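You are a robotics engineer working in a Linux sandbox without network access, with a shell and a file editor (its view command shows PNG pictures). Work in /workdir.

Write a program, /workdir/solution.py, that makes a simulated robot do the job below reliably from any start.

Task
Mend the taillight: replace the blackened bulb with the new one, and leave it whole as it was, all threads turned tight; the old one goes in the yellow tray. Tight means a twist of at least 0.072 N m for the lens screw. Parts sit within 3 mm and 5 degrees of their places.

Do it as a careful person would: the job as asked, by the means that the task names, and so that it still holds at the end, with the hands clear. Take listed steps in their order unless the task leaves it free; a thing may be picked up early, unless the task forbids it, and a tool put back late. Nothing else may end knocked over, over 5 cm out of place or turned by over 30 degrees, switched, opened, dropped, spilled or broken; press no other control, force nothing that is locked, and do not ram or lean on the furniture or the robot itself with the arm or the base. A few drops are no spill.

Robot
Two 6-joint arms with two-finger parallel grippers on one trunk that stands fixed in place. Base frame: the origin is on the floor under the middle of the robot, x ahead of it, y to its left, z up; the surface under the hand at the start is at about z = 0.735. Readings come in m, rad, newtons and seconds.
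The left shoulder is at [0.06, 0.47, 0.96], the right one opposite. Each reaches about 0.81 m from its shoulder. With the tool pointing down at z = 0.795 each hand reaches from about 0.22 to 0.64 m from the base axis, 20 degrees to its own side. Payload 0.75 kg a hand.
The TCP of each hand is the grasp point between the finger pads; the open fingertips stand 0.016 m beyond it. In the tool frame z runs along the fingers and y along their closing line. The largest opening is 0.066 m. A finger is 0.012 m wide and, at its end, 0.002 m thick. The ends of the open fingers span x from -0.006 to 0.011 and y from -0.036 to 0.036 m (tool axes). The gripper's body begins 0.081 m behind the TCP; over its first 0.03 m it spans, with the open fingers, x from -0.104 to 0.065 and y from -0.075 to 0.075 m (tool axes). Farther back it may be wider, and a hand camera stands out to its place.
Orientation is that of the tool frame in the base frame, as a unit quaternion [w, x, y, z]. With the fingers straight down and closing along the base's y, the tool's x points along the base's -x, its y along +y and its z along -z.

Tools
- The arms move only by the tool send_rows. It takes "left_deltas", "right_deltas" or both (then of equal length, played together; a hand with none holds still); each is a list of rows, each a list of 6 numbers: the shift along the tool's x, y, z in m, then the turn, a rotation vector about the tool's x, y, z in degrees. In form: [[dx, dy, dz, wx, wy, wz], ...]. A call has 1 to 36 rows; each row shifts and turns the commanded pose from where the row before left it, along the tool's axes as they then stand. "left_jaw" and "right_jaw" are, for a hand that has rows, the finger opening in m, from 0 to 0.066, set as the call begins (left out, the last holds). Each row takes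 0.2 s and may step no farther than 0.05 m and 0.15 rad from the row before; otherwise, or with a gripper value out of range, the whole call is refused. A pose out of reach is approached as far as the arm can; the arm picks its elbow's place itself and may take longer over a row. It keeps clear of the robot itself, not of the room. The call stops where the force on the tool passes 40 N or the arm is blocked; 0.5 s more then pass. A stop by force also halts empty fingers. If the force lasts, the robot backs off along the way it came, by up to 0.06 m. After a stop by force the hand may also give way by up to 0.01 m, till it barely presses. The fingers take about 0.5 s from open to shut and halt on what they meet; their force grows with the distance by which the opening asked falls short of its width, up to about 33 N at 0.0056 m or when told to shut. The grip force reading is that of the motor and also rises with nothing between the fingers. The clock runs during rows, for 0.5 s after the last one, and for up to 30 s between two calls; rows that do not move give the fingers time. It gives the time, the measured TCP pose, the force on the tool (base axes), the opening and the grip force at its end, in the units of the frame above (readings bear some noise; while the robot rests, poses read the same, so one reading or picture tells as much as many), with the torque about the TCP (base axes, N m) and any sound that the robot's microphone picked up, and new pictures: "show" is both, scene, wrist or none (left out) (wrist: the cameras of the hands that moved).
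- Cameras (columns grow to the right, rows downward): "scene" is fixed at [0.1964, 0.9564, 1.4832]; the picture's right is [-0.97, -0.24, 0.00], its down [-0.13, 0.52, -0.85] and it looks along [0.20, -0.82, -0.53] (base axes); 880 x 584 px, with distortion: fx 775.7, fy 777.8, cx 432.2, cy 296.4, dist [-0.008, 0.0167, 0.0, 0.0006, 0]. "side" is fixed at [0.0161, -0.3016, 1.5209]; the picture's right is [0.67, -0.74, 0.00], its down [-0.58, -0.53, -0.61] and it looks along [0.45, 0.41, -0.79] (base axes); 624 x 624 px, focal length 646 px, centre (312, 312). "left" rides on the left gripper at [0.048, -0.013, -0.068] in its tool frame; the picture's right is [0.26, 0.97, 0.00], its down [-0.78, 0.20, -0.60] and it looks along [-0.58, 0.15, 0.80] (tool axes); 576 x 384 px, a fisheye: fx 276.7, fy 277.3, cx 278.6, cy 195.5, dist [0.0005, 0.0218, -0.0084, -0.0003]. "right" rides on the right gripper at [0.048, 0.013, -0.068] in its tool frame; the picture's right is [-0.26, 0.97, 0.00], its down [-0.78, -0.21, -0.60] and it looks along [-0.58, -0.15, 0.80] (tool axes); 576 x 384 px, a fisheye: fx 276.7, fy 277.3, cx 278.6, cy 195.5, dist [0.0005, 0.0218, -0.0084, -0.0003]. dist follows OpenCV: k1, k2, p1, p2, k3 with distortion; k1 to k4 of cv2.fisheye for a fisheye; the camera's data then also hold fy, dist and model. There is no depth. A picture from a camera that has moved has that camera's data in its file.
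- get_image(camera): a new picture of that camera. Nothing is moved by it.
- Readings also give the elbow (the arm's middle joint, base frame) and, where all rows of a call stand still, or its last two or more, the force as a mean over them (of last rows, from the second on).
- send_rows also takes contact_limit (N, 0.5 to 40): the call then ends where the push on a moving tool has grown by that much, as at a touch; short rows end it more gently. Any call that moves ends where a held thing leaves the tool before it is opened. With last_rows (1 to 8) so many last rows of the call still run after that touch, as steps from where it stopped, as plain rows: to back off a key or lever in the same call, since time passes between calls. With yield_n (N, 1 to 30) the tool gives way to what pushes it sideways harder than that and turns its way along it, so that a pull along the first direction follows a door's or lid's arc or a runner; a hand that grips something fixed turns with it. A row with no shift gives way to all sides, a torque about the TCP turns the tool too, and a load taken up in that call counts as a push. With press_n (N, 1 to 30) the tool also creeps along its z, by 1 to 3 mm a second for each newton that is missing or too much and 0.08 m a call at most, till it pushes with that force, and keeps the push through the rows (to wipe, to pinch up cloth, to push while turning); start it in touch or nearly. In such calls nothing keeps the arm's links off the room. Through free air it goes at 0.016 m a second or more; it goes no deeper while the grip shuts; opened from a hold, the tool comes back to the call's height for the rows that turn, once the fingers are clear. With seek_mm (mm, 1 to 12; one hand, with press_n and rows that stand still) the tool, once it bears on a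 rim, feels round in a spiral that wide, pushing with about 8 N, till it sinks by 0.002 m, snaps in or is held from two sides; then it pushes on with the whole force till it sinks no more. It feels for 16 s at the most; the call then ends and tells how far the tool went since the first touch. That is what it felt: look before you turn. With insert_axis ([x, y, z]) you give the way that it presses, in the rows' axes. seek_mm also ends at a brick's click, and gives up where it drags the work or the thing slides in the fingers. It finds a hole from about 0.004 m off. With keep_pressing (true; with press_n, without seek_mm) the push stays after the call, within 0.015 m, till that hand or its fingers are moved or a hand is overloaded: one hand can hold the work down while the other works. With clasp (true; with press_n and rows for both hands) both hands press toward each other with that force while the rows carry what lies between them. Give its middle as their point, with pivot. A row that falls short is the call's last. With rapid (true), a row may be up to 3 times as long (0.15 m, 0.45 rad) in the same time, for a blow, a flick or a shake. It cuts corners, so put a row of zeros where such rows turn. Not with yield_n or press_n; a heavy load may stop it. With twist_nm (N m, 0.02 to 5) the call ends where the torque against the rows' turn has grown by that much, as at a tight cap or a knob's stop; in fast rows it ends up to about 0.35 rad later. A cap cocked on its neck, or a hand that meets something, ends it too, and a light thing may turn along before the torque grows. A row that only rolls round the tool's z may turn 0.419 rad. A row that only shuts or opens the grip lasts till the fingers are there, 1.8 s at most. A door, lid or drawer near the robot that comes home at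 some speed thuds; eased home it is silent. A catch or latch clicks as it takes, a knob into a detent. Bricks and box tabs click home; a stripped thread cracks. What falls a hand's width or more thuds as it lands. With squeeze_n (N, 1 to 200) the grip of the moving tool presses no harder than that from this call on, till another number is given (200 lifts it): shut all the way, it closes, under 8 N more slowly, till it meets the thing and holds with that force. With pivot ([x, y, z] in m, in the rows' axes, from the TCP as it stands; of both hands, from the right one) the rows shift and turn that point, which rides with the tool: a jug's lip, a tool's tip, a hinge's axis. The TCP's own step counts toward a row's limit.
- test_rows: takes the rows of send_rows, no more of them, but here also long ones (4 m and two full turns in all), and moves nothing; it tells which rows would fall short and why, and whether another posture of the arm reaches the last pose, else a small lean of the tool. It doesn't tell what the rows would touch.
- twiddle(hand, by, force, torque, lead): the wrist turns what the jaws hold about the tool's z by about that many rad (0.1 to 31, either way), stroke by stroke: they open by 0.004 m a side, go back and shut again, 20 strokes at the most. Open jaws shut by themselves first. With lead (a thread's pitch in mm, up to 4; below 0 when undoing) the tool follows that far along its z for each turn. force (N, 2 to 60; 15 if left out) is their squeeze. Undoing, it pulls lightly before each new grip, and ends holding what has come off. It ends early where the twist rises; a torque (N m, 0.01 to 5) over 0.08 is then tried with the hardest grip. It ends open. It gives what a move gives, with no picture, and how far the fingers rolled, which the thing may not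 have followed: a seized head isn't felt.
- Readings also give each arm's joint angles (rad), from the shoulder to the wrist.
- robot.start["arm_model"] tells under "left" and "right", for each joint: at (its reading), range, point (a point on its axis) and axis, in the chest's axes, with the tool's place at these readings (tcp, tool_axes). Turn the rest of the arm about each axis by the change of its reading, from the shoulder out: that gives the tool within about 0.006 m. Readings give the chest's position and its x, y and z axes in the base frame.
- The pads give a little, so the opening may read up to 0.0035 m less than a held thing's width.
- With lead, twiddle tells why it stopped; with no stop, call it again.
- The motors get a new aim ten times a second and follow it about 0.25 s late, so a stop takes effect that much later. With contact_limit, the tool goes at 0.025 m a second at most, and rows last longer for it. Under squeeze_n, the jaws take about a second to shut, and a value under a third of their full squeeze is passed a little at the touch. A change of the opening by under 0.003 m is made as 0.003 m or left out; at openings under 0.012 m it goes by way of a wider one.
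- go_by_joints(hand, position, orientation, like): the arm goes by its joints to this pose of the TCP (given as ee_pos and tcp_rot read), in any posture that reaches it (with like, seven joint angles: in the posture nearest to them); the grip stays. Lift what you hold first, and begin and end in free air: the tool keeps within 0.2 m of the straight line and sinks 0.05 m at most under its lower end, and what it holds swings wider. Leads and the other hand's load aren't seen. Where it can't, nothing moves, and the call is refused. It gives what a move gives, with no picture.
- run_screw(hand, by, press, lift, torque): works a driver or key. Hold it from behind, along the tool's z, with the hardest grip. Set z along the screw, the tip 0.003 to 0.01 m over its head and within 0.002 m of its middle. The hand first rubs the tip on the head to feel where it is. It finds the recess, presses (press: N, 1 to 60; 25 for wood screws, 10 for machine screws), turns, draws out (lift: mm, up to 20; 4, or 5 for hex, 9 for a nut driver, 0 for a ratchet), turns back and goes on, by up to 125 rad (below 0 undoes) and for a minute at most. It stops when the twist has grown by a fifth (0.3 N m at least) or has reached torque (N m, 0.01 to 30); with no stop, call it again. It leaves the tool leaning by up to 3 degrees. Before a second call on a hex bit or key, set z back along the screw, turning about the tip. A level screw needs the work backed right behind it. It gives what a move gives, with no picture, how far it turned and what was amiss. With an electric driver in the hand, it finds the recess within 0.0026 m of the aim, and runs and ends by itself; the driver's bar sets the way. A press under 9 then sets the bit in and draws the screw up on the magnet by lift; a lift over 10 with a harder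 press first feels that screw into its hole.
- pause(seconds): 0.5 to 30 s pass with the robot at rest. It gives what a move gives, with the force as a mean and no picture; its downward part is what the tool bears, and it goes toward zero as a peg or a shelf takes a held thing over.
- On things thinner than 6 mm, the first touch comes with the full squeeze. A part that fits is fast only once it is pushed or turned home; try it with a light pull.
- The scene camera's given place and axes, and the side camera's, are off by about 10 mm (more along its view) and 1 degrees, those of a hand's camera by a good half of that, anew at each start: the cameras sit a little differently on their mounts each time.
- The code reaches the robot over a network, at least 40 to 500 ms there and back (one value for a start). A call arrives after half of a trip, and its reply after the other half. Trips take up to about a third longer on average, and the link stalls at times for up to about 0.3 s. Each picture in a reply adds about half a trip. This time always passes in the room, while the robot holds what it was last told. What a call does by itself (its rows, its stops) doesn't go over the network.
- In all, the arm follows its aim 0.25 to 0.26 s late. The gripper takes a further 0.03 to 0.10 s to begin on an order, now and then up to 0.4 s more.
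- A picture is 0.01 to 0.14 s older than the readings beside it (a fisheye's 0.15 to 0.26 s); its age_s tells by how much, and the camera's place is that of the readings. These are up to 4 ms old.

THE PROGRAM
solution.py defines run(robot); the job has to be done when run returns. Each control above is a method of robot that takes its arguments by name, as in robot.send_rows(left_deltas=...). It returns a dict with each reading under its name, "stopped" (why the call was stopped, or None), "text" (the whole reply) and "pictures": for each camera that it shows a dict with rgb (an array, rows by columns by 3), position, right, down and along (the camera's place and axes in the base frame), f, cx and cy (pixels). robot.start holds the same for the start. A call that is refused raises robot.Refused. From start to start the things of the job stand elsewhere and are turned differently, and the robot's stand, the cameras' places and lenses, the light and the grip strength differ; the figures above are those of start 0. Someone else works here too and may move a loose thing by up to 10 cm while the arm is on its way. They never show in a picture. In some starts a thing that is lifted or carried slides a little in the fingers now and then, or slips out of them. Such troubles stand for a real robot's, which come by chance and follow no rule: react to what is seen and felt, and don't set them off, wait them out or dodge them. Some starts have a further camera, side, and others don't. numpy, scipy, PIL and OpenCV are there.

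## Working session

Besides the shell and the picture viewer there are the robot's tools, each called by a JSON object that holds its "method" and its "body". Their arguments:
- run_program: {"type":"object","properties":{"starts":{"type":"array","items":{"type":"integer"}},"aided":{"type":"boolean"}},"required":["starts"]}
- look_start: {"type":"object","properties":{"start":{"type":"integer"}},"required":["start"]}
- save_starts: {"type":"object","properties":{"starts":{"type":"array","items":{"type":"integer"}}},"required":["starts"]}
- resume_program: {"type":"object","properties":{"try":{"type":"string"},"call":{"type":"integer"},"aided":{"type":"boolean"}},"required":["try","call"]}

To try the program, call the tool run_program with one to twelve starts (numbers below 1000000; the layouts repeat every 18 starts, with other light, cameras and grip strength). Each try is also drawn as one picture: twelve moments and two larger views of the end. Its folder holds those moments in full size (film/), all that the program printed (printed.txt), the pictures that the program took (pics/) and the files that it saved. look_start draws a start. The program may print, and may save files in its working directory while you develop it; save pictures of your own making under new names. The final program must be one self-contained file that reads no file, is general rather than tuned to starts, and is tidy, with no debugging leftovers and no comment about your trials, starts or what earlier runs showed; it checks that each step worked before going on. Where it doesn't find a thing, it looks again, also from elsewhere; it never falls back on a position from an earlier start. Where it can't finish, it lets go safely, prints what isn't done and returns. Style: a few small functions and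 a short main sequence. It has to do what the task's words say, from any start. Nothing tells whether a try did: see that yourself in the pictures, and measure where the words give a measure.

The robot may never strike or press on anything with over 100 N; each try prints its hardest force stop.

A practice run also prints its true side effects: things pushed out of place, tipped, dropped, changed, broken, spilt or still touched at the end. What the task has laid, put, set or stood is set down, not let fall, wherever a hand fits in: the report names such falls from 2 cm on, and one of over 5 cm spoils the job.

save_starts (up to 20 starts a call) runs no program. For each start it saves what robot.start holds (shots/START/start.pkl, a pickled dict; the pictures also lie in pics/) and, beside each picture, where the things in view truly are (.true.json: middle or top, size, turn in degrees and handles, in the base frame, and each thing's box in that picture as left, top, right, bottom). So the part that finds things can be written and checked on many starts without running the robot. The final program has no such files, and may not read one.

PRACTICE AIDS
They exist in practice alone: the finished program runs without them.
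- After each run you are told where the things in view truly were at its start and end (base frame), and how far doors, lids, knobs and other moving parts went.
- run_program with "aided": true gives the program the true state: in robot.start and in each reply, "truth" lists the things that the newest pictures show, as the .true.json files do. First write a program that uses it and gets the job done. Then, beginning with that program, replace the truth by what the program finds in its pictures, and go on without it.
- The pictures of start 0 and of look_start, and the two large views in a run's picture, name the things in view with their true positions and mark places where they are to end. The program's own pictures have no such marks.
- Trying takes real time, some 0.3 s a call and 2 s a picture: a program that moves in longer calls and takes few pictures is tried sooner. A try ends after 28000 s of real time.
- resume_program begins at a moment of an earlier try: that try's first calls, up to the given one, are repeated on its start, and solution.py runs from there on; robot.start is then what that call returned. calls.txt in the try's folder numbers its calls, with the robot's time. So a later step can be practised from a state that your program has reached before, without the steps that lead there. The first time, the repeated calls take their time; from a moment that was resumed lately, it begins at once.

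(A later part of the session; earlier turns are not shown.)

{"method": "run_program", "body": {"starts": [135,136,137,138,139,140,141,142,143,144]}}

```text
start 135: the program ran to its end; ended at 1906 s after 1063 calls; force stops 0; side effects: none; picture: runs/067_start135/film.png
truly, at the start (base frame, m): taillight body middle [0.395, -0.048, 0.767], turned -87.0 degrees; red tail lens middle [0.402, -0.047, 0.773], turned -87.0 degrees; new bulb middle [0.444, -0.183, 0.754], turned -88.0 degrees; lens screw middle [0.399, -0.001, 0.787], turned -87.0 degrees; lens screw middle [0.404, -0.093, 0.787], turned -87.0 degrees; yellow tray top [0.39, 0.113, 0.749], turned -90.0 degrees; orange cross screwdriver middle [0.237, -0.226, 0.76], turned -90.0 degrees; yellow tray middle [0.39, 0.113, 0.76], turned -90.0 degrees; taillight parts board middle [0.329, -0.087, 0.746], turned -90.0 degrees; taillight leaflet middle [0.68, -0.001, 0.868], turned -90.0 degrees; yellow plug middle [0.559, -0.529, 0.741], turned -90.0 degrees; yellow patch lead middle [0.464, -0.565, 0.737]
truly, at the end (base frame, m): taillight body middle [0.395, -0.048, 0.767], turned -88.0 degrees; red tail lens middle [0.401, -0.047, 0.773], turned -87.0 degrees; new bulb middle [0.401, -0.047, 0.773], turned 91.0 degrees; lens screw middle [0.399, -0.001, 0.787], turned -155.0 degrees; lens screw middle [0.403, -0.093, 0.787], turned -25.0 degrees; blackened bulb middle [0.384, 0.12, 0.759], turned 142.0 degrees; yellow tray top [0.39, 0.112, 0.749], turned -90.0 degrees; orange cross screwdriver middle [0.234, -0.23, 0.76], turned -92.0 degrees; orange work shirt middle [0.539, 0.445, 0.781], its own corners (two of the hem, then the upper outer ends) [[0.499,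 0.485, 0.737], [0.433, 0.411, 0.737], [0.555, 0.385, 0.736], [0.463, 0.552, 0.736]], the middle of its top edge [0.54, 0.447, 0.737], 12% lying open; taillight parts board middle [0.328, -0.088, 0.746], turned -90.0 degrees; yellow patch lead middle [0.464, -0.565, 0.737]; yellow tray middle [0.39, 0.112, 0.76], turned -90.0 degrees
A lens screw withstands 0.28 N m at the wrist.
A lens screw withstands 0.27 N m at the wrist.

start 136: the program ran to its end; ended at 2602 s after 1389 calls; force stops 0; side effects: none; picture: runs/067_start136/film.png
truly, at the start (base frame, m): taillight body middle [0.396, -0.02, 0.767], turned -95.0 degrees; red tail lens middle [0.402, -0.02, 0.773], turned -95.0 degrees; new bulb middle [0.314, -0.125, 0.754], turned -45.0 degrees; lens screw middle [0.407, 0.025, 0.787], turned -95.0 degrees; lens screw middle [0.398, -0.066, 0.787], turned -95.0 degrees; yellow tray top [0.378, 0.202, 0.749], turned -88.0 degrees; yellow tray middle [0.378, 0.202, 0.76], turned -88.0 degrees; taillight parts board middle [0.324, 0.001, 0.746], turned -88.0 degrees; orange cross screwdriver middle [0.238, -0.142, 0.76], turned -88.0 degrees; yellow patch lead middle [0.464, -0.465, 0.737]; yellow plug middle [0.559, -0.429, 0.741], turned -90.0 degrees; taillight leaflet middle [0.699, 0.084, 0.868], turned -87.0 degrees; yellow plug middle [0.559, -0.501, 0.741], turned -90.0 degrees
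truly, at the end (base frame, m): taillight body middle [0.396, -0.021, 0.767], turned -95.0 degrees; red tail lens middle [0.402, -0.021, 0.773], turned -95.0 degrees; lens screw middle [0.406, 0.024, 0.787], turned 128.0 degrees; lens screw middle [0.398, -0.067, 0.787], turned -44.0 degrees; yellow tray top [0.378, 0.201, 0.749], turned -88.0 degrees; yellow tray middle [0.378, 0.201, 0.76], turned -88.0 degrees; orange cross screwdriver middle [0.237, -0.143, 0.76], turned -88.0 degrees; yellow patch lead middle [0.464, -0.465, 0.737]; orange work shirt middle [0.539, 0.545, 0.781], its own corners (two of the hem, then the upper outer ends) [[0.499, 0.585, 0.737], [0.433, 0.51, 0.737], [0.555, 0.485, 0.736], [0.463, 0.651, 0.736]], the middle of its top edge [0.54, 0.547, 0.737], 12% lying open; red patch lead middle [0.464, -0.595, 0.737]; yellow plug middle [0.559, -0.429, 0.741], turned -90.0 degrees; yellow plug middle [0.559, -0.501, 0.741], turned -90.0 degrees
put_on_lens: a screw has missed its post
drive_screws: the screwdriver has slipped in the fingers
A lens screw withstands 0.27 N m at the wrist.
A lens screw withstands 0.37 N m at the wrist.
drive_screws: the right arm refused: it found no way there; nothing moved

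start 137: the program ran to its end; ended at 2332 s after 1222 calls; force stops 0; side effects: none; picture: runs/067_start137/film.png
truly, at the start (base frame, m): taillight body middle [0.358, -0.022, 0.767], turned -68.0 degrees; red tail lens middle [0.364, -0.02, 0.773], turned -68.0 degrees; new bulb middle [0.265, -0.055, 0.754], turned -91.0 degrees; lens screw middle [0.347, 0.023, 0.787], turned -68.0 degrees; lens screw middle [0.381, -0.062, 0.787], turned -68.0 degrees; yellow tray top [0.39, 0.152, 0.749], turned -93.0 degrees; yellow tray middle [0.39, 0.152, 0.76], turned -93.0 degrees; orange cross screwdriver middle [0.224, -0.181, 0.76], turned -93.0 degrees; taillight parts board middle [0.321, -0.045, 0.746], turned -93.0 degrees; taillight leaflet middle [0.672, -0.089, 0.868], turned -99.0 degrees; orange work shirt middle [0.539, 0.445, 0.781], its own corners (two of the hem, then the upper outer ends) [[0.499, 0.485, 0.737], [0.433, 0.411, 0.737], [0.555, 0.385, 0.736], [0.463, 0.552, 0.736]], the middle of its top edge [0.54, 0.447, 0.737], 12% lying open
truly, at the end (base frame, m): taillight body middle [0.357, -0.021, 0.767], turned -69.0 degrees; red tail lens middle [0.364, -0.018, 0.773], turned -69.0 degrees; new bulb middle [0.364, -0.019, 0.773], turned 113.0 degrees; lens screw middle [0.347, 0.024, 0.787], turned -103.0 degrees; lens screw middle [0.38, -0.062, 0.787], turned -87.0 degrees; yellow tray top [0.391, 0.152, 0.749], turned -93.0 degrees; orange cross screwdriver middle [0.222, -0.18, 0.76], turned -92.0 degrees; yellow tray middle [0.391, 0.152, 0.76], turned -93.0 degrees; orange work shirt middle [0.539, 0.445, 0.781], its own corners (two of the hem, then the upper outer ends) [[0.499, 0.485, 0.737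], [0.433, 0.411, 0.737], [0.555, 0.385, 0.736], [0.463, 0.552, 0.736]], the middle of its top edge [0.54, 0.447, 0.737], 12% lying open; yellow patch lead middle [0.464, -0.565, 0.737]; taillight parts board middle [0.322, -0.045, 0.746], turned -93.0 degrees
A lens screw withstands 0.24 N m at the wrist.
A lens screw withstands 0.32 N m at the wrist.
drive_screws: the right arm refused: it found no way there; nothing moved

start 138: the program ran to its end; ended at 2004 s after 1036 calls; force stops 0; side effects: none; picture: runs/067_start138/film.png
truly, at the start (base frame, m): taillight body middle [0.318, -0.045, 0.767], turned -105.0 degrees; red tail lens middle [0.324, -0.047, 0.773], turned -105.0 degrees; new bulb middle [0.496, -0.201, 0.754], turned 125.0 degrees; lens screw middle [0.337, -0.002, 0.787], turned -105.0 degrees; lens screw middle [0.312, -0.091, 0.787], turned -105.0 degrees; yellow tray top [0.44, 0.087, 0.749], turned -89.0 degrees; yellow tray middle [0.44, 0.087, 0.76], turned -89.0 degrees; orange cross screwdriver middle [0.294, -0.255, 0.76], turned -89.0 degrees; taillight parts board middle [0.382, -0.114, 0.746], turned -89.0 degrees
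truly, at the end (base frame, m): taillight body middle [0.316, -0.043, 0.767], turned -105.0 degrees; red tail lens middle [0.323, -0.044, 0.773], turned -105.0 degrees; new bulb middle [0.323, -0.044, 0.773], turned 74.0 degrees; lens screw middle [0.335, 0.0, 0.787], turned -177.0 degrees; lens screw middle [0.311, -0.089, 0.787], turned 76.0 degrees; blackened bulb middle [0.43, 0.096, 0.759], turned 138.0 degrees; yellow tray top [0.44, 0.086, 0.749], turned -89.0 degrees; orange cross screwdriver middle [0.293, -0.253, 0.76], turned -90.0 degrees; taillight parts board middle [0.382, -0.114, 0.746], turned -89.0 degrees; orange work shirt middle [0.589, 0.445, 0.781], its own corners (two of the hem, then the upper outer ends) [[0.549, 0.485, 0.737], [0.483, 0.41, 0.737], [0.605, 0.385, 0.736], [0.513, 0.551, 0.736]], the middle of its top edge [0.59, 0.447, 0.737], 12% lying open; yellow patch lead middle [0.514, -0.565, 0.737]; yellow tray middle [0.44, 0.086, 0.76], turned -89.0 degrees
A lens screw withstands 0.26 N m at the wrist.
A lens screw withstands 0.28 N m at the wrist.

start 139: the program ran to its end; ended at 2234 s after 1220 calls; force stops 0; side effects: none; picture: runs/067_start139/film.png
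truly, at the start (base frame, m): taillight body middle [0.383, 0.029, 0.767], turned -73.0 degrees; red tail lens middle [0.389, 0.031, 0.773], turned -73.0 degrees; new bulb middle [0.563, -0.096, 0.754], turned 5.0 degrees; lens screw middle [0.375, 0.075, 0.787], turned -73.0 degrees; lens screw middle [0.402, -0.013, 0.787], turned -73.0 degrees; yellow tray top [0.474, 0.186, 0.749], turned -84.0 degrees; orange cross screwdriver middle [0.36, -0.168, 0.76], turned -84.0 degrees; yellow tray middle [0.474, 0.186, 0.76], turned -84.0 degrees; taillight parts board middle [0.435, -0.019, 0.746], turned -84.0 degrees
truly, at the end (base frame, m): taillight body middle [0.382, 0.03, 0.767], turned -73.0 degrees; red tail lens middle [0.389, 0.032, 0.773], turned -73.0 degrees; new bulb middle [0.388, 0.032, 0.773], turned 108.0 degrees; lens screw middle [0.375, 0.076, 0.787], turned -76.0 degrees; lens screw middle [0.402, -0.012, 0.787], turned -99.0 degrees; blackened bulb middle [0.456, 0.193, 0.759], turned 155.0 degrees; yellow tray top [0.474, 0.186, 0.749], turned -84.0 degrees; orange cross screwdriver middle [0.359, -0.167, 0.76], turned -92.0 degrees; yellow tray middle [0.474, 0.186, 0.76], turned -84.0 degrees; yellow patch lead middle [0.564, -0.465, 0.737]
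carry: the left arm stopped: stopped in row 5 (left hand): the held thing left the tool; the commanded pose is now the measured one
put_on_lens: a screw has missed its post
take_off_lens: the left arm stopped: stopped in row 7 (left hand): the held thing left the tool; the commanded pose is now the measured one
A lens screw withstands 0.24 N m at the wrist.
A lens screw withstands 0.28 N m at the wrist.

start 140: the program ran to its end; ended at 2066 s after 1016 calls; force stops 0; side effects: none; picture: runs/067_start140/film.png
truly, at the start (base frame, m): taillight body middle [0.322, 0.07, 0.767], turned -133.0 degrees; red tail lens middle [0.327, 0.066, 0.773], turned -133.0 degrees; new bulb middle [0.445, -0.13, 0.754], turned 13.0 degrees; lens screw middle [0.359, 0.099, 0.787], turned -133.0 degrees; lens screw middle [0.295, 0.032, 0.787], turned -133.0 degrees; yellow tray top [0.442, 0.22, 0.749], turned -89.0 degrees; orange cross screwdriver middle [0.298, -0.122, 0.76], turned -89.0 degrees; taillight parts board middle [0.385, 0.019, 0.746], turned -89.0 degrees; yellow tray middle [0.442, 0.22, 0.76], turned -89.0 degrees; taillight leaflet middle [0.699, -0.006, 0.868], turned -74.0 degrees
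truly, at the end (base frame, m): taillight body middle [0.321, 0.068, 0.767], turned -134.0 degrees; red tail lens middle [0.326, 0.064, 0.773], turned -134.0 degrees; new bulb middle [0.325, 0.064, 0.773], turned 50.0 degrees; lens screw middle [0.357, 0.097, 0.787], turned -107.0 degrees; lens screw middle [0.293, 0.031, 0.787], turned 87.0 degrees; blackened bulb middle [0.427, 0.228, 0.759], turned 149.0 degrees; yellow tray top [0.442, 0.221, 0.749], turned -89.0 degrees; yellow tray middle [0.442, 0.221, 0.76], turned -89.0 degrees; orange cross screwdriver middle [0.295, -0.123, 0.76], turned -91.0 degrees; yellow patch lead middle [0.514, -0.465, 0.737]
A lens screw withstands 0.29 N m at the wrist.
A lens screw withstands 0.31 N m at the wrist.

start 141: the program ran to its end; ended at 1427 s after 840 calls; force stops 0; side effects: none; picture: runs/067_start141/film.png
truly, at the start (base frame, m): taillight body middle [0.388, -0.032, 0.767], turned -67.0 degrees; red tail lens middle [0.394, -0.03, 0.773], turned -67.0 degrees; new bulb middle [0.297, -0.137, 0.754], turned 112.0 degrees; lens screw middle [0.376, 0.013, 0.787], turned -67.0 degrees; lens screw middle [0.412, -0.072, 0.787], turned -67.0 degrees; yellow tray top [0.378, 0.132, 0.749], turned 56.0 degrees; yellow tray middle [0.378, 0.132, 0.76], turned 56.0 degrees; taillight parts board middle [0.339, 0.0, 0.746], turned -96.0 degrees; orange cross screwdriver middle [0.236, -0.13, 0.76], turned -96.0 degrees; taillight leaflet middle [0.672, 0.041, 0.868], turned -96.0 degrees
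truly, at the end (base frame, m): taillight body middle [0.34, 0.388, 0.757], turned 90.0 degrees; red tail lens middle [0.334, 0.389, 0.763], turned 90.0 degrees; new bulb middle [0.334, 0.388, 0.763], turned -89.0 degrees; lens screw middle [0.334, 0.342, 0.782], turned -38.0 degrees; lens screw middle [0.323, 0.42, 0.776], turned 128.0 degrees; blackened bulb middle [0.375, 0.16, 0.759], turned 165.0 degrees; yellow tray top [0.385, 0.15, 0.749], turned 54.0 degrees; orange cross screwdriver middle [0.236, -0.131, 0.76], turned -96.0 degrees; yellow tray middle [0.385, 0.15, 0.76], turned 54.0 degrees; yellow patch lead middle [0.464, -0.515, 0.737]; orange work shirt middle [0.539, 0.495, 0.781], its own corners (two of the hem, then the upper outer ends) [[0.499, 0.535, 0.737], [0.433, 0.461, 0.737], [0.555, 0.435, 0.736], [0.463, 0.602, 0.736]], the middle of its top edge [0.54, 0.497, 0.737], 12% lying open; yellow plug middle [0.559, -0.479, 0.741], turned -90.0 degrees; red patch lead middle [0.464, -0.645, 0.737]
put_on_lens: a screw has missed its post
put_on_lens: the screws do not find their posts
put_on_lens: the taillight's body cannot be made out
Stopped: put_on_lens failed 3 times. Not done: put the lens on; run the screws in; tighten them; set the taillight back in its place

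start 142: the program ran to its end; ended at 2245 s after 1087 calls; force stops 0; side effects: none; picture: runs/067_start142/film.png
truly, at the start (base frame, m): taillight body middle [0.328, 0.012, 0.767], turned -88.0 degrees; red tail lens middle [0.334, 0.012, 0.773], turned -88.0 degrees; new bulb middle [0.489, -0.167, 0.754], turned 31.0 degrees; lens screw middle [0.332, 0.058, 0.787], turned -88.0 degrees; lens screw middle [0.336, -0.034, 0.787], turned -88.0 degrees; yellow tray top [0.425, 0.113, 0.749], turned -86.0 degrees; orange cross screwdriver middle [0.3, -0.237, 0.76], turned -86.0 degrees; yellow tray middle [0.425, 0.113, 0.76], turned -86.0 degrees; taillight parts board middle [0.379, -0.091, 0.746], turned -86.0 degrees; orange work shirt middle [0.589, 0.445, 0.781], its own corners (two of the hem, then the upper outer ends) [[0.549, 0.485, 0.737], [0.483, 0.41, 0.737], [0.605, 0.385, 0.736], [0.513, 0.551, 0.736]], the middle of its top edge [0.59, 0.447, 0.737], 12% lying open; taillight leaflet middle [0.727, -0.099, 0.868], turned -88.0 degrees
truly, at the end (base frame, m): taillight body middle [0.327, 0.012, 0.767], turned -88.0 degrees; red tail lens middle [0.334, 0.012, 0.773], turned -88.0 degrees; new bulb middle [0.333, 0.012, 0.773], turned -56.0 degrees; lens screw middle [0.332, 0.058, 0.787], turned -117.0 degrees; lens screw middle [0.335, -0.034, 0.787], turned -55.0 degrees; blackened bulb middle [0.409, 0.126, 0.759], turned 160.0 degrees; yellow tray top [0.426, 0.113, 0.749], turned -86.0 degrees; orange cross screwdriver middle [0.301, -0.234, 0.76], turned -87.0 degrees; yellow tray middle [0.426, 0.113, 0.76], turned -86.0 degrees; taillight parts board middle [0.381, -0.09, 0.746], turned -86.0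 degrees; orange work shirt middle [0.589, 0.445, 0.781], its own corners (two of the hem, then the upper outer ends) [[0.549, 0.485, 0.737], [0.483, 0.41, 0.737], [0.605, 0.385, 0.736], [0.513, 0.551, 0.736]], the middle of its top edge [0.59, 0.447, 0.737], 12% lying open; yellow patch lead middle [0.514, -0.565, 0.737]
A lens screw withstands 0.30 N m at the wrist.
A lens screw withstands 0.30 N m at the wrist.

start 143: the program ran to its end; ended at 2043 s after 1032 calls; force stops 0; side effects: none; picture: runs/067_start143/film.png
truly, at the start (base frame, m): taillight body middle [0.482, -0.084, 0.767], turned -84.0 degrees; red tail lens middle [0.489, -0.083, 0.773], turned -84.0 degrees; new bulb middle [0.467, -0.23, 0.754], turned 58.0 degrees; lens screw middle [0.484, -0.038, 0.787], turned -84.0 degrees; lens screw middle [0.494, -0.129, 0.787], turned -84.0 degrees; yellow tray top [0.49, 0.074, 0.749], turned -90.0 degrees; yellow tray middle [0.49, 0.074, 0.76], turned -90.0 degrees; orange cross screwdriver middle [0.338, -0.265, 0.76], turned -90.0 degrees; taillight parts board middle [0.429, -0.125, 0.746], turned -90.0 degrees
truly, at the end (base frame, m): taillight body middle [0.48, -0.086, 0.767], turned -83.0 degrees; red tail lens middle [0.487, -0.085, 0.773], turned -83.0 degrees; new bulb middle [0.487, -0.085, 0.773], turned 66.0 degrees; lens screw middle [0.481, -0.039, 0.787], turned 148.0 degrees; lens screw middle [0.492, -0.131, 0.787], turned -51.0 degrees; blackened bulb middle [0.472, 0.088, 0.759], turned 134.0 degrees; yellow tray top [0.491, 0.074, 0.749], turned -90.0 degrees; orange cross screwdriver middle [0.338, -0.262, 0.76], turned -93.0 degrees; taillight parts board middle [0.429, -0.125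, 0.746], turned -90.0 degrees
A lens screw withstands 0.24 N m at the wrist.
A lens screw withstands 0.22 N m at the wrist.

start 144: the program ran to its end; ended at 2201 s after 1035 calls; force stops 0; side effects: none; picture: runs/067_start144/film.png
truly, at the start (base frame, m): taillight body middle [0.442, -0.035, 0.767], turned -112.0 degrees; red tail lens middle [0.448, -0.037, 0.773], turned -112.0 degrees; new bulb middle [0.343, -0.149, 0.754], turned 124.0 degrees; lens screw middle [0.465, 0.005, 0.787], turned -112.0 degrees; lens screw middle [0.431, -0.08, 0.787], turned -112.0 degrees; yellow tray top [0.442, 0.173, 0.749], turned -90.0 degrees; orange cross screwdriver middle [0.29, -0.166, 0.76], turned -90.0 degrees; taillight parts board middle [0.381, -0.027, 0.746], turned -90.0 degrees; yellow tray middle [0.442, 0.173, 0.76], turned -90.0 degrees
truly, at the end (base frame, m): taillight body middle [0.439, -0.037, 0.767], turned -111.0 degrees; red tail lens middle [0.446, -0.039, 0.773], turned -111.0 degrees; new bulb middle [0.445, -0.039, 0.773], turned 70.0 degrees; lens screw middle [0.462, 0.004, 0.787], turned 159.0 degrees; lens screw middle [0.429, -0.082, 0.787], turned -165.0 degrees; blackened bulb middle [0.436, 0.179, 0.759], turned 145.0 degrees; yellow tray top [0.442, 0.172, 0.749], turned -90.0 degrees; orange cross screwdriver middle [0.291, -0.166, 0.76], turned -91.0 degrees; yellow tray middle [0.442, 0.172, 0.76], turned -90.0 degrees; yellow patch lead middle [0.514, -0.515, 0.737]; orange work shirt middle [0.589, 0.495, 0.781], its own corners (two of the hem, then the upper outer ends) [[0.549, 0.535, 0.737], [0.483, 0.461, 0.737], [0.605, 0.435, 0.736], [0.513, 0.602, 0.736]], the middle of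 its top edge [0.59, 0.497, 0.737], 12% lying open
A lens screw withstands 0.24 N m at the wrist.
A lens screw withstands 0.26 N m at the wrist.
```

```bash
cd /workdir; cmp solution.py runs/067_start136/solution.py && echo same; ls runs/067_start136/film runs/067_start137/film runs/067_start141/film
```

```text
same
runs/067_start136/film:
00_0s.png
01_68s.png
02_144s.png
03_225s.png
04_431s.png
05_658s.png
06_903s.png
07_1234s.png
08_1683s.png
09_1967s.png
10_2301s.png
11_2602s.png

runs/067_start137/film:
00_0s.png
01_66s.png
02_112s.png
03_220s.png
04_421s.png
05_579s.png
06_800s.png
07_992s.png
08_1357s.png
09_1852s.png
10_2054s.png
11_2332s.png

runs/067_start141/film:
00_0s.png
01_54s.png
02_92s.png
03_150s.png
04_237s.png
05_328s.png
06_500s.png
07_654s.png
08_808s.png
09_995s.png
10_1167s.png
11_1427s.png
```

View /workdir/runs/067_start136/film.png

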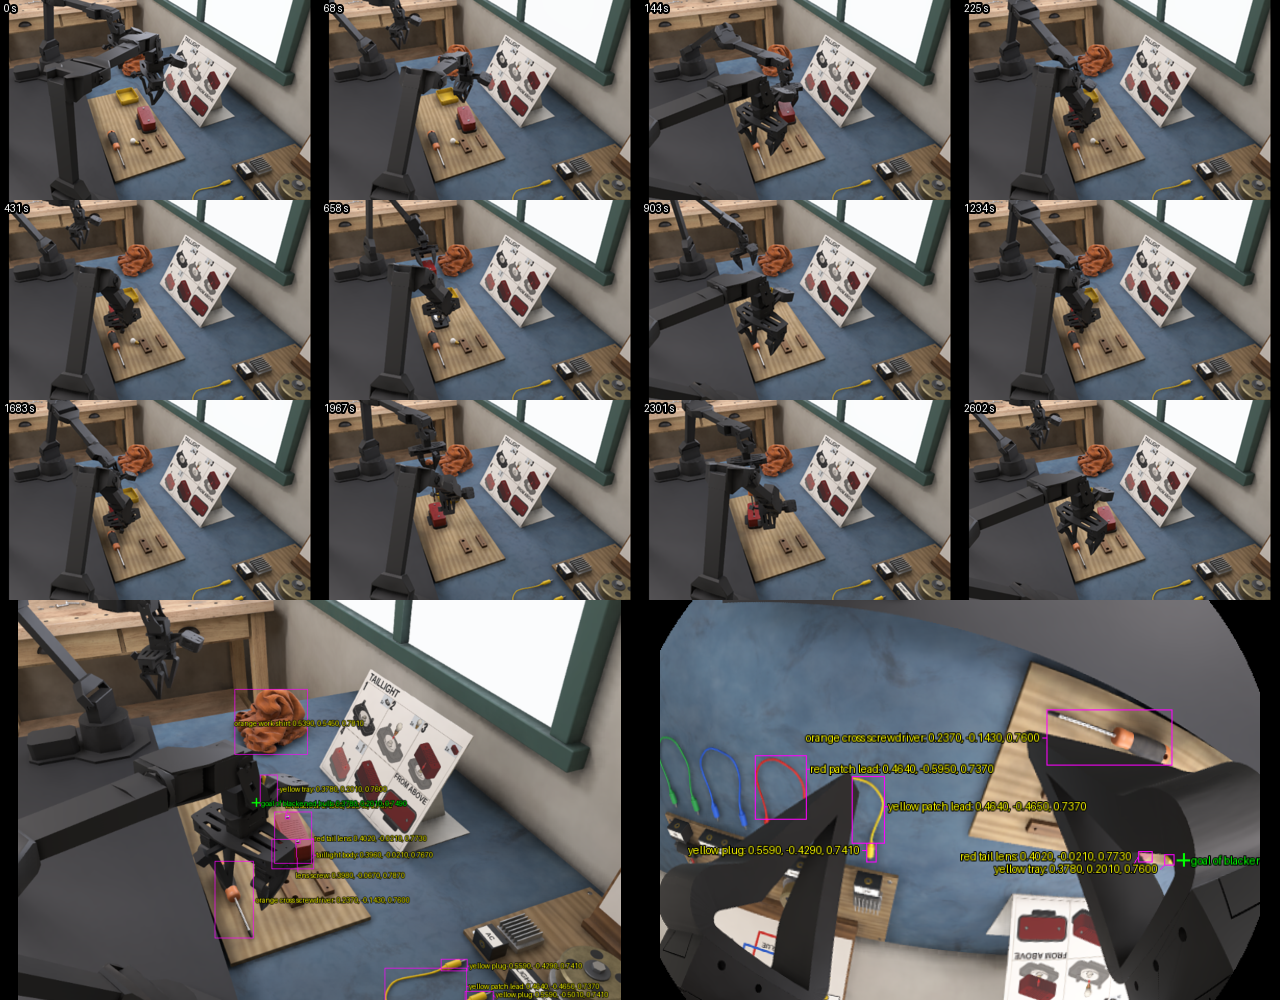

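View /workdir/runs/067_start137/film.png

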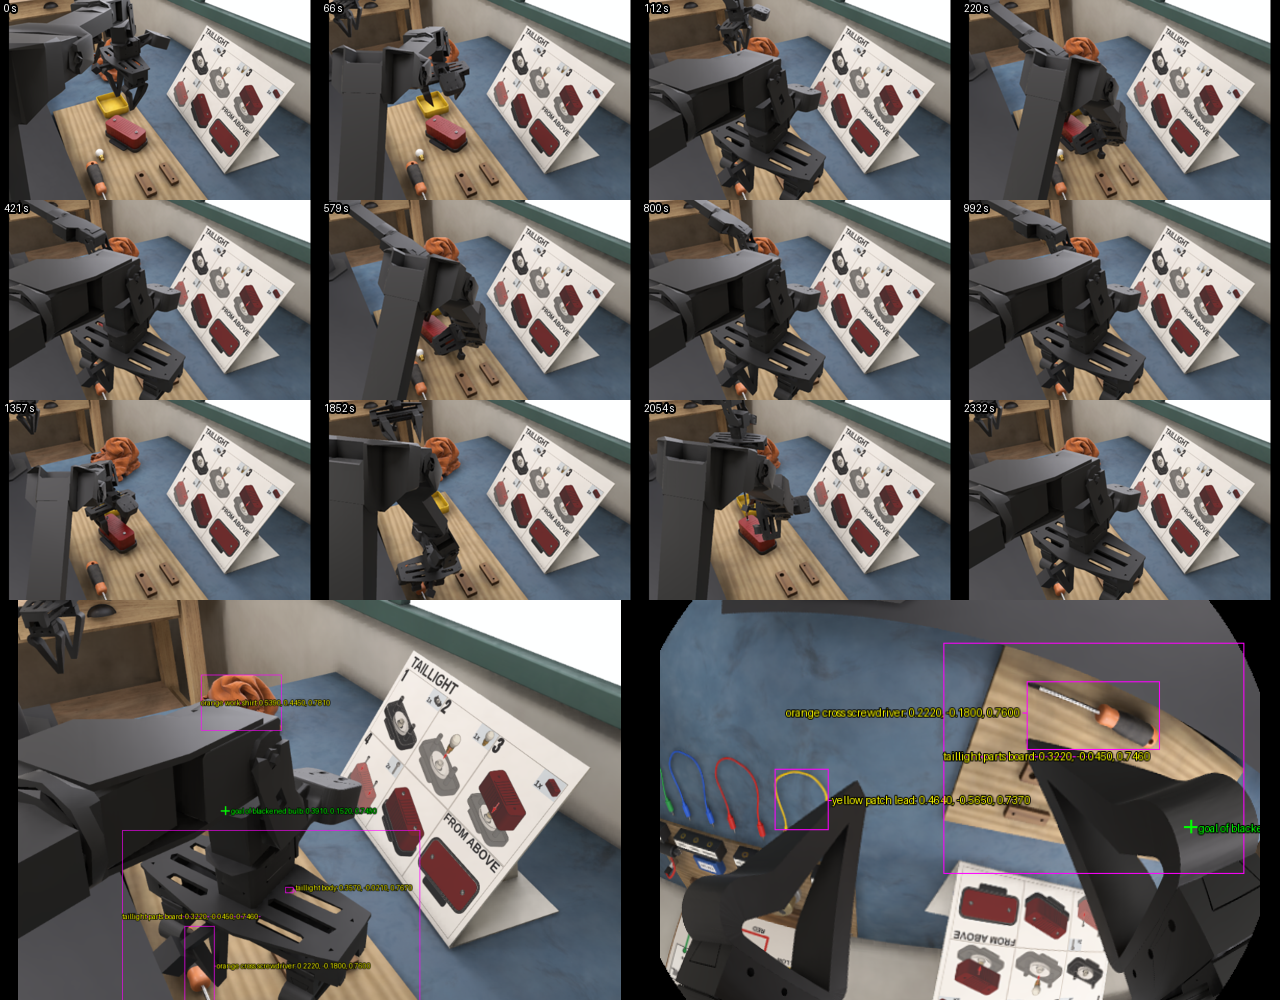

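View /workdir/runs/067_start141/film.png

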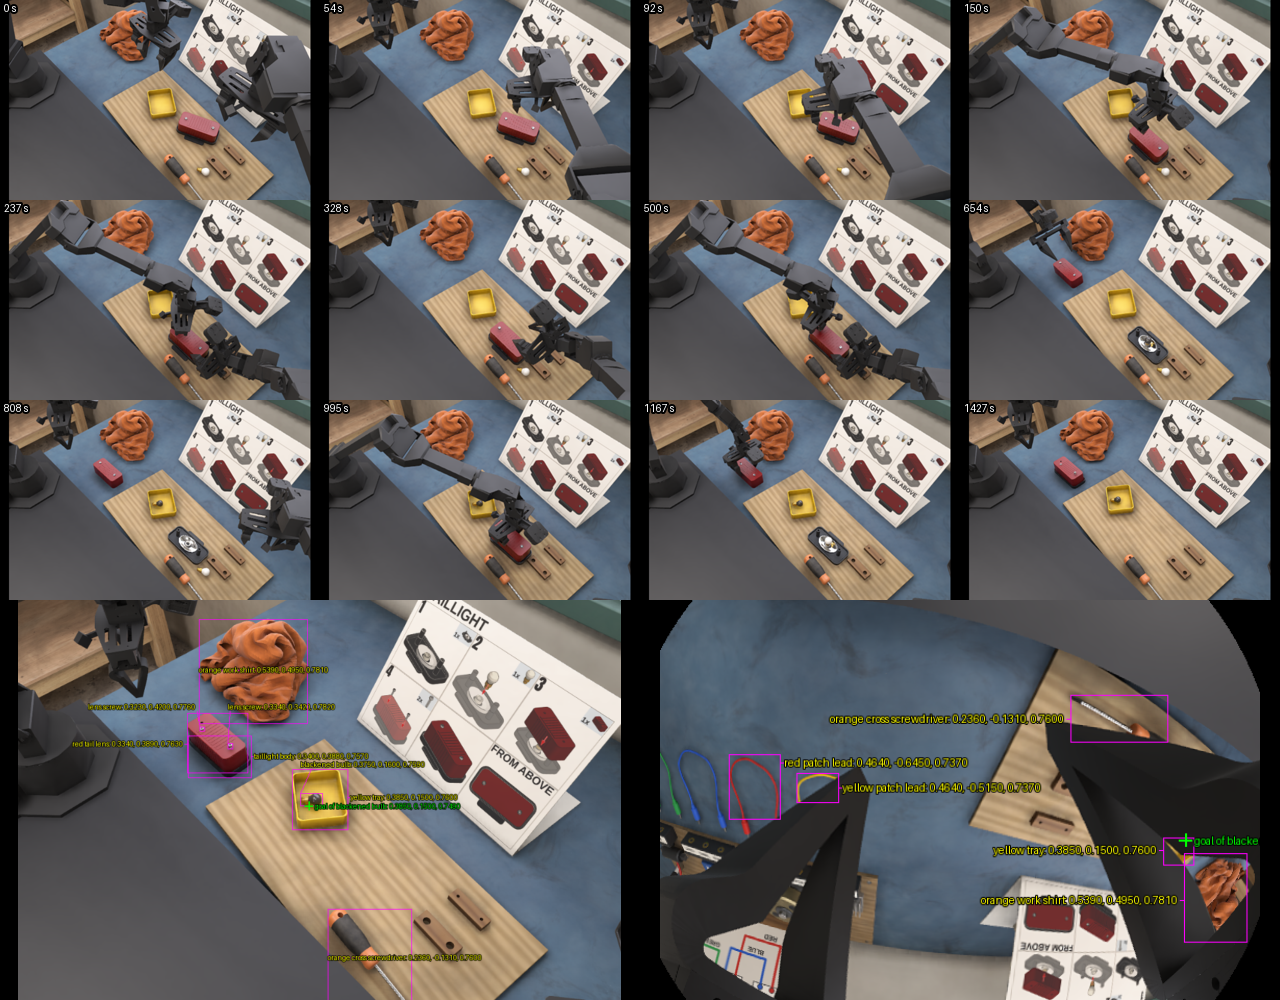

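```bash
cd /workdir; python3 - <<'E'
import json,glob,cv2,numpy as np,os
def pics(r):
    return sorted(glob.glob(f'runs/{r}/pics/*_left.png')+glob.glob(f'runs/{r}/pics/*_right.png'),key=lambda p:int(os.path.basename(p).split('_')[0]))
def cos(p,pt):
    j=json.load(open(p[:-4]+'.json')); d=np.array(pt)-j['position']; return d@j['along']/np.linalg.norm(d), d@j['down']/np.linalg.norm(d)
rows=[]
for r,tray in(('067_start136',[.378,.201,.755]),('067_start137',[.391,.152,.755])):
    P=pics(r); T={l.split()[0]:l.split()[1] for l in open(f'runs/{r}/calls.txt') if l[0].isdigit()}
    c=[p for p in P if cos(p,tray)[0]>0.6 and cos(p,tray)[1]<0.1]
    def yellow(p):
        h=cv2.cvtColor(cv2.imread(p),cv2.COLOR_BGR2HSV); return ((h[...,0]>19)&(h[...,0]<32)&(h[...,1]>160)&(h[...,2]>90)).sum()
    late=sorted(c[-14:],key=yellow)[-2:]
    print(r,len(P),[(os.path.basename(p),T.get(os.path.basename(p).split('_')[0].lstrip('0'))) for p in late])
    rows.append(np.hstack([cv2.imread(p) for p in late]))
cv2.imwrite('view/a.png',np.vstack(rows))
P=pics('067_start136'); T={int(l.split()[0]):float(l.split()[1]) for l in open('runs/067_start136/calls.txt') if l[0].isdigit()}
S=[p for p in P if 850<T.get(int(os.path.basename(p).split('_')[0]),0)<1300]
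ims=[cv2.putText(cv2.resize(cv2.imread(p),(288,192)),'%d'%T[int(os.path.basename(p).split('_')[0])],(3,18),0,0.6,(0,255,0),2) for p in S][:35]
ims+=[np.zeros_like(ims[0])]*(-len(ims)%5)
cv2.imwrite('view/b.png',np.vstack([np.hstack(ims[i:i+5]) for i in range(0,len(ims),5)]))
E
```

```text
067_start136 214 [('1403_right.png', None), ('1252_right.png', '2359.9')]
067_start137 178 [('1210_right.png', '2314.2'), ('1294_left.png', None)]
```

View /workdir/view/a.png

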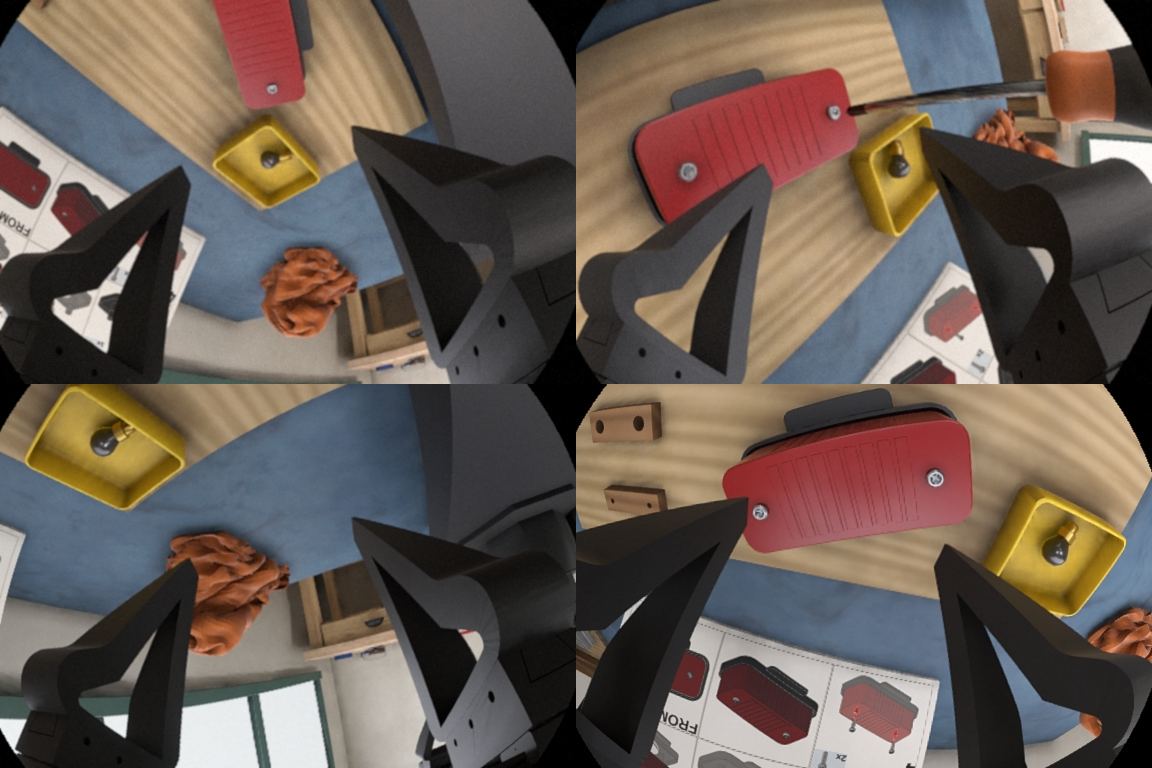

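View /workdir/view/b.png

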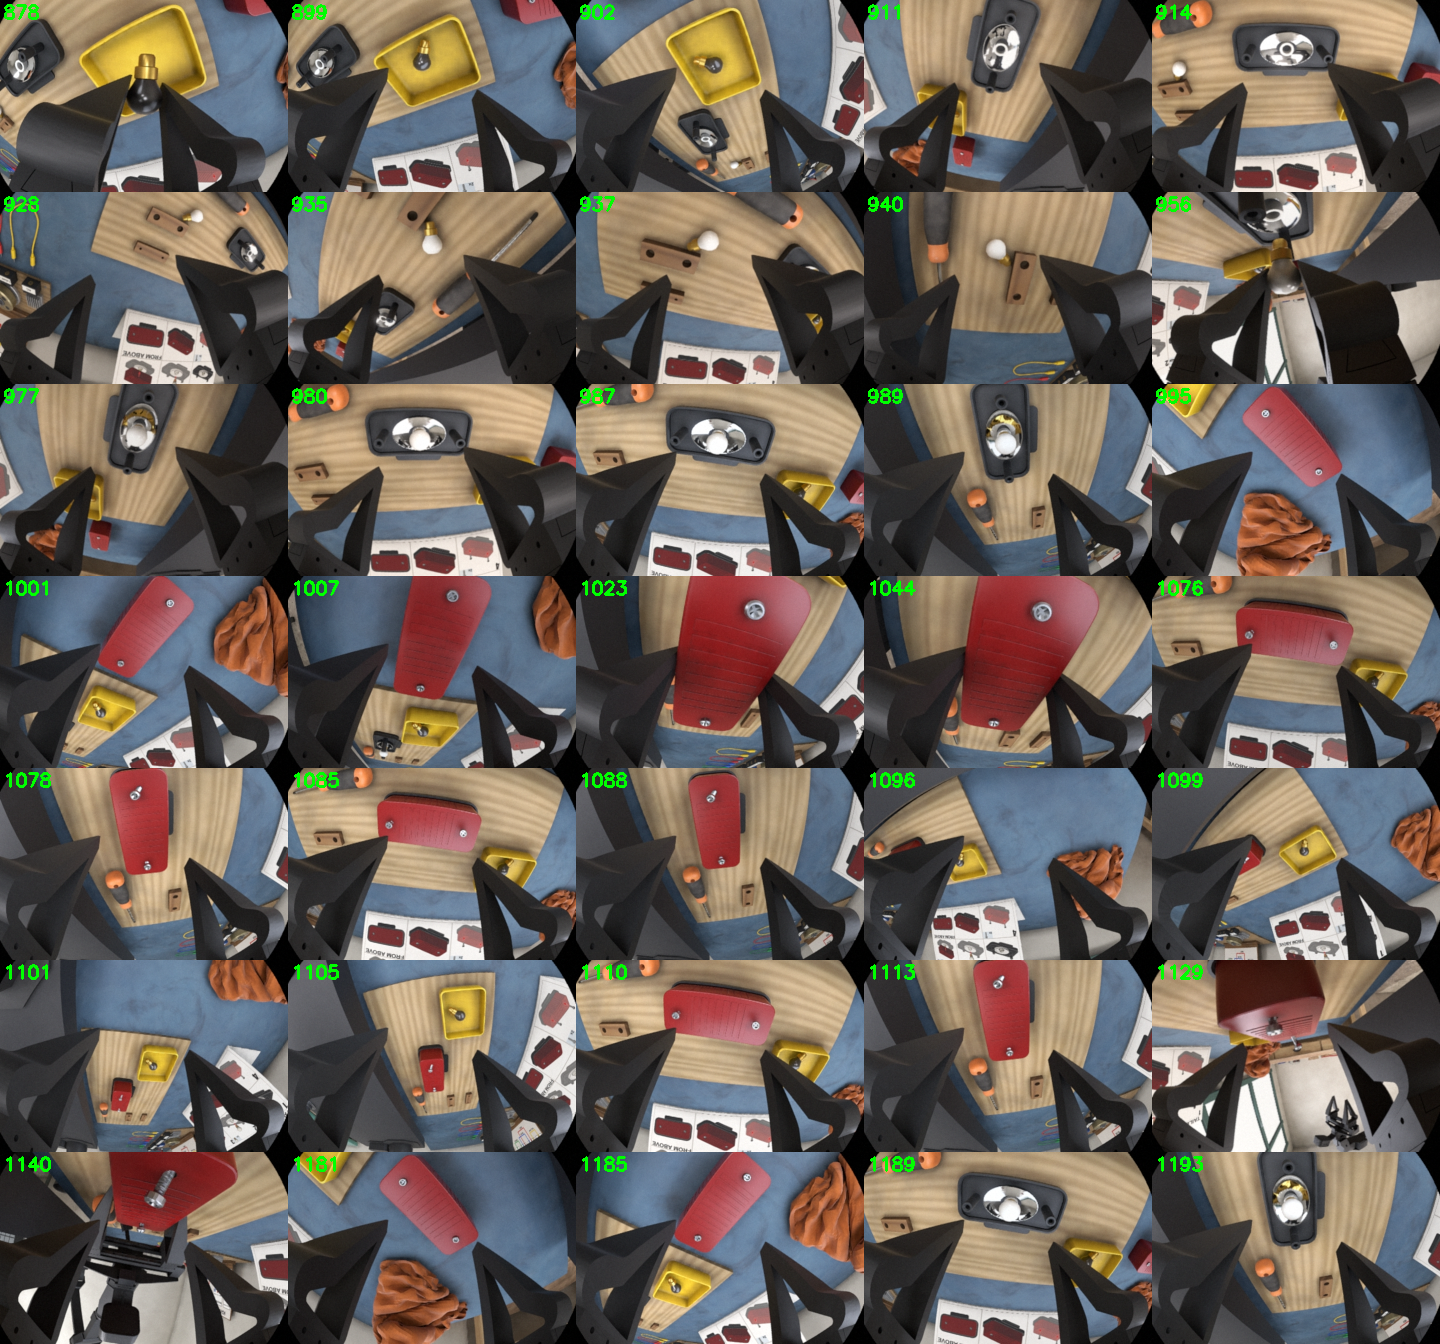

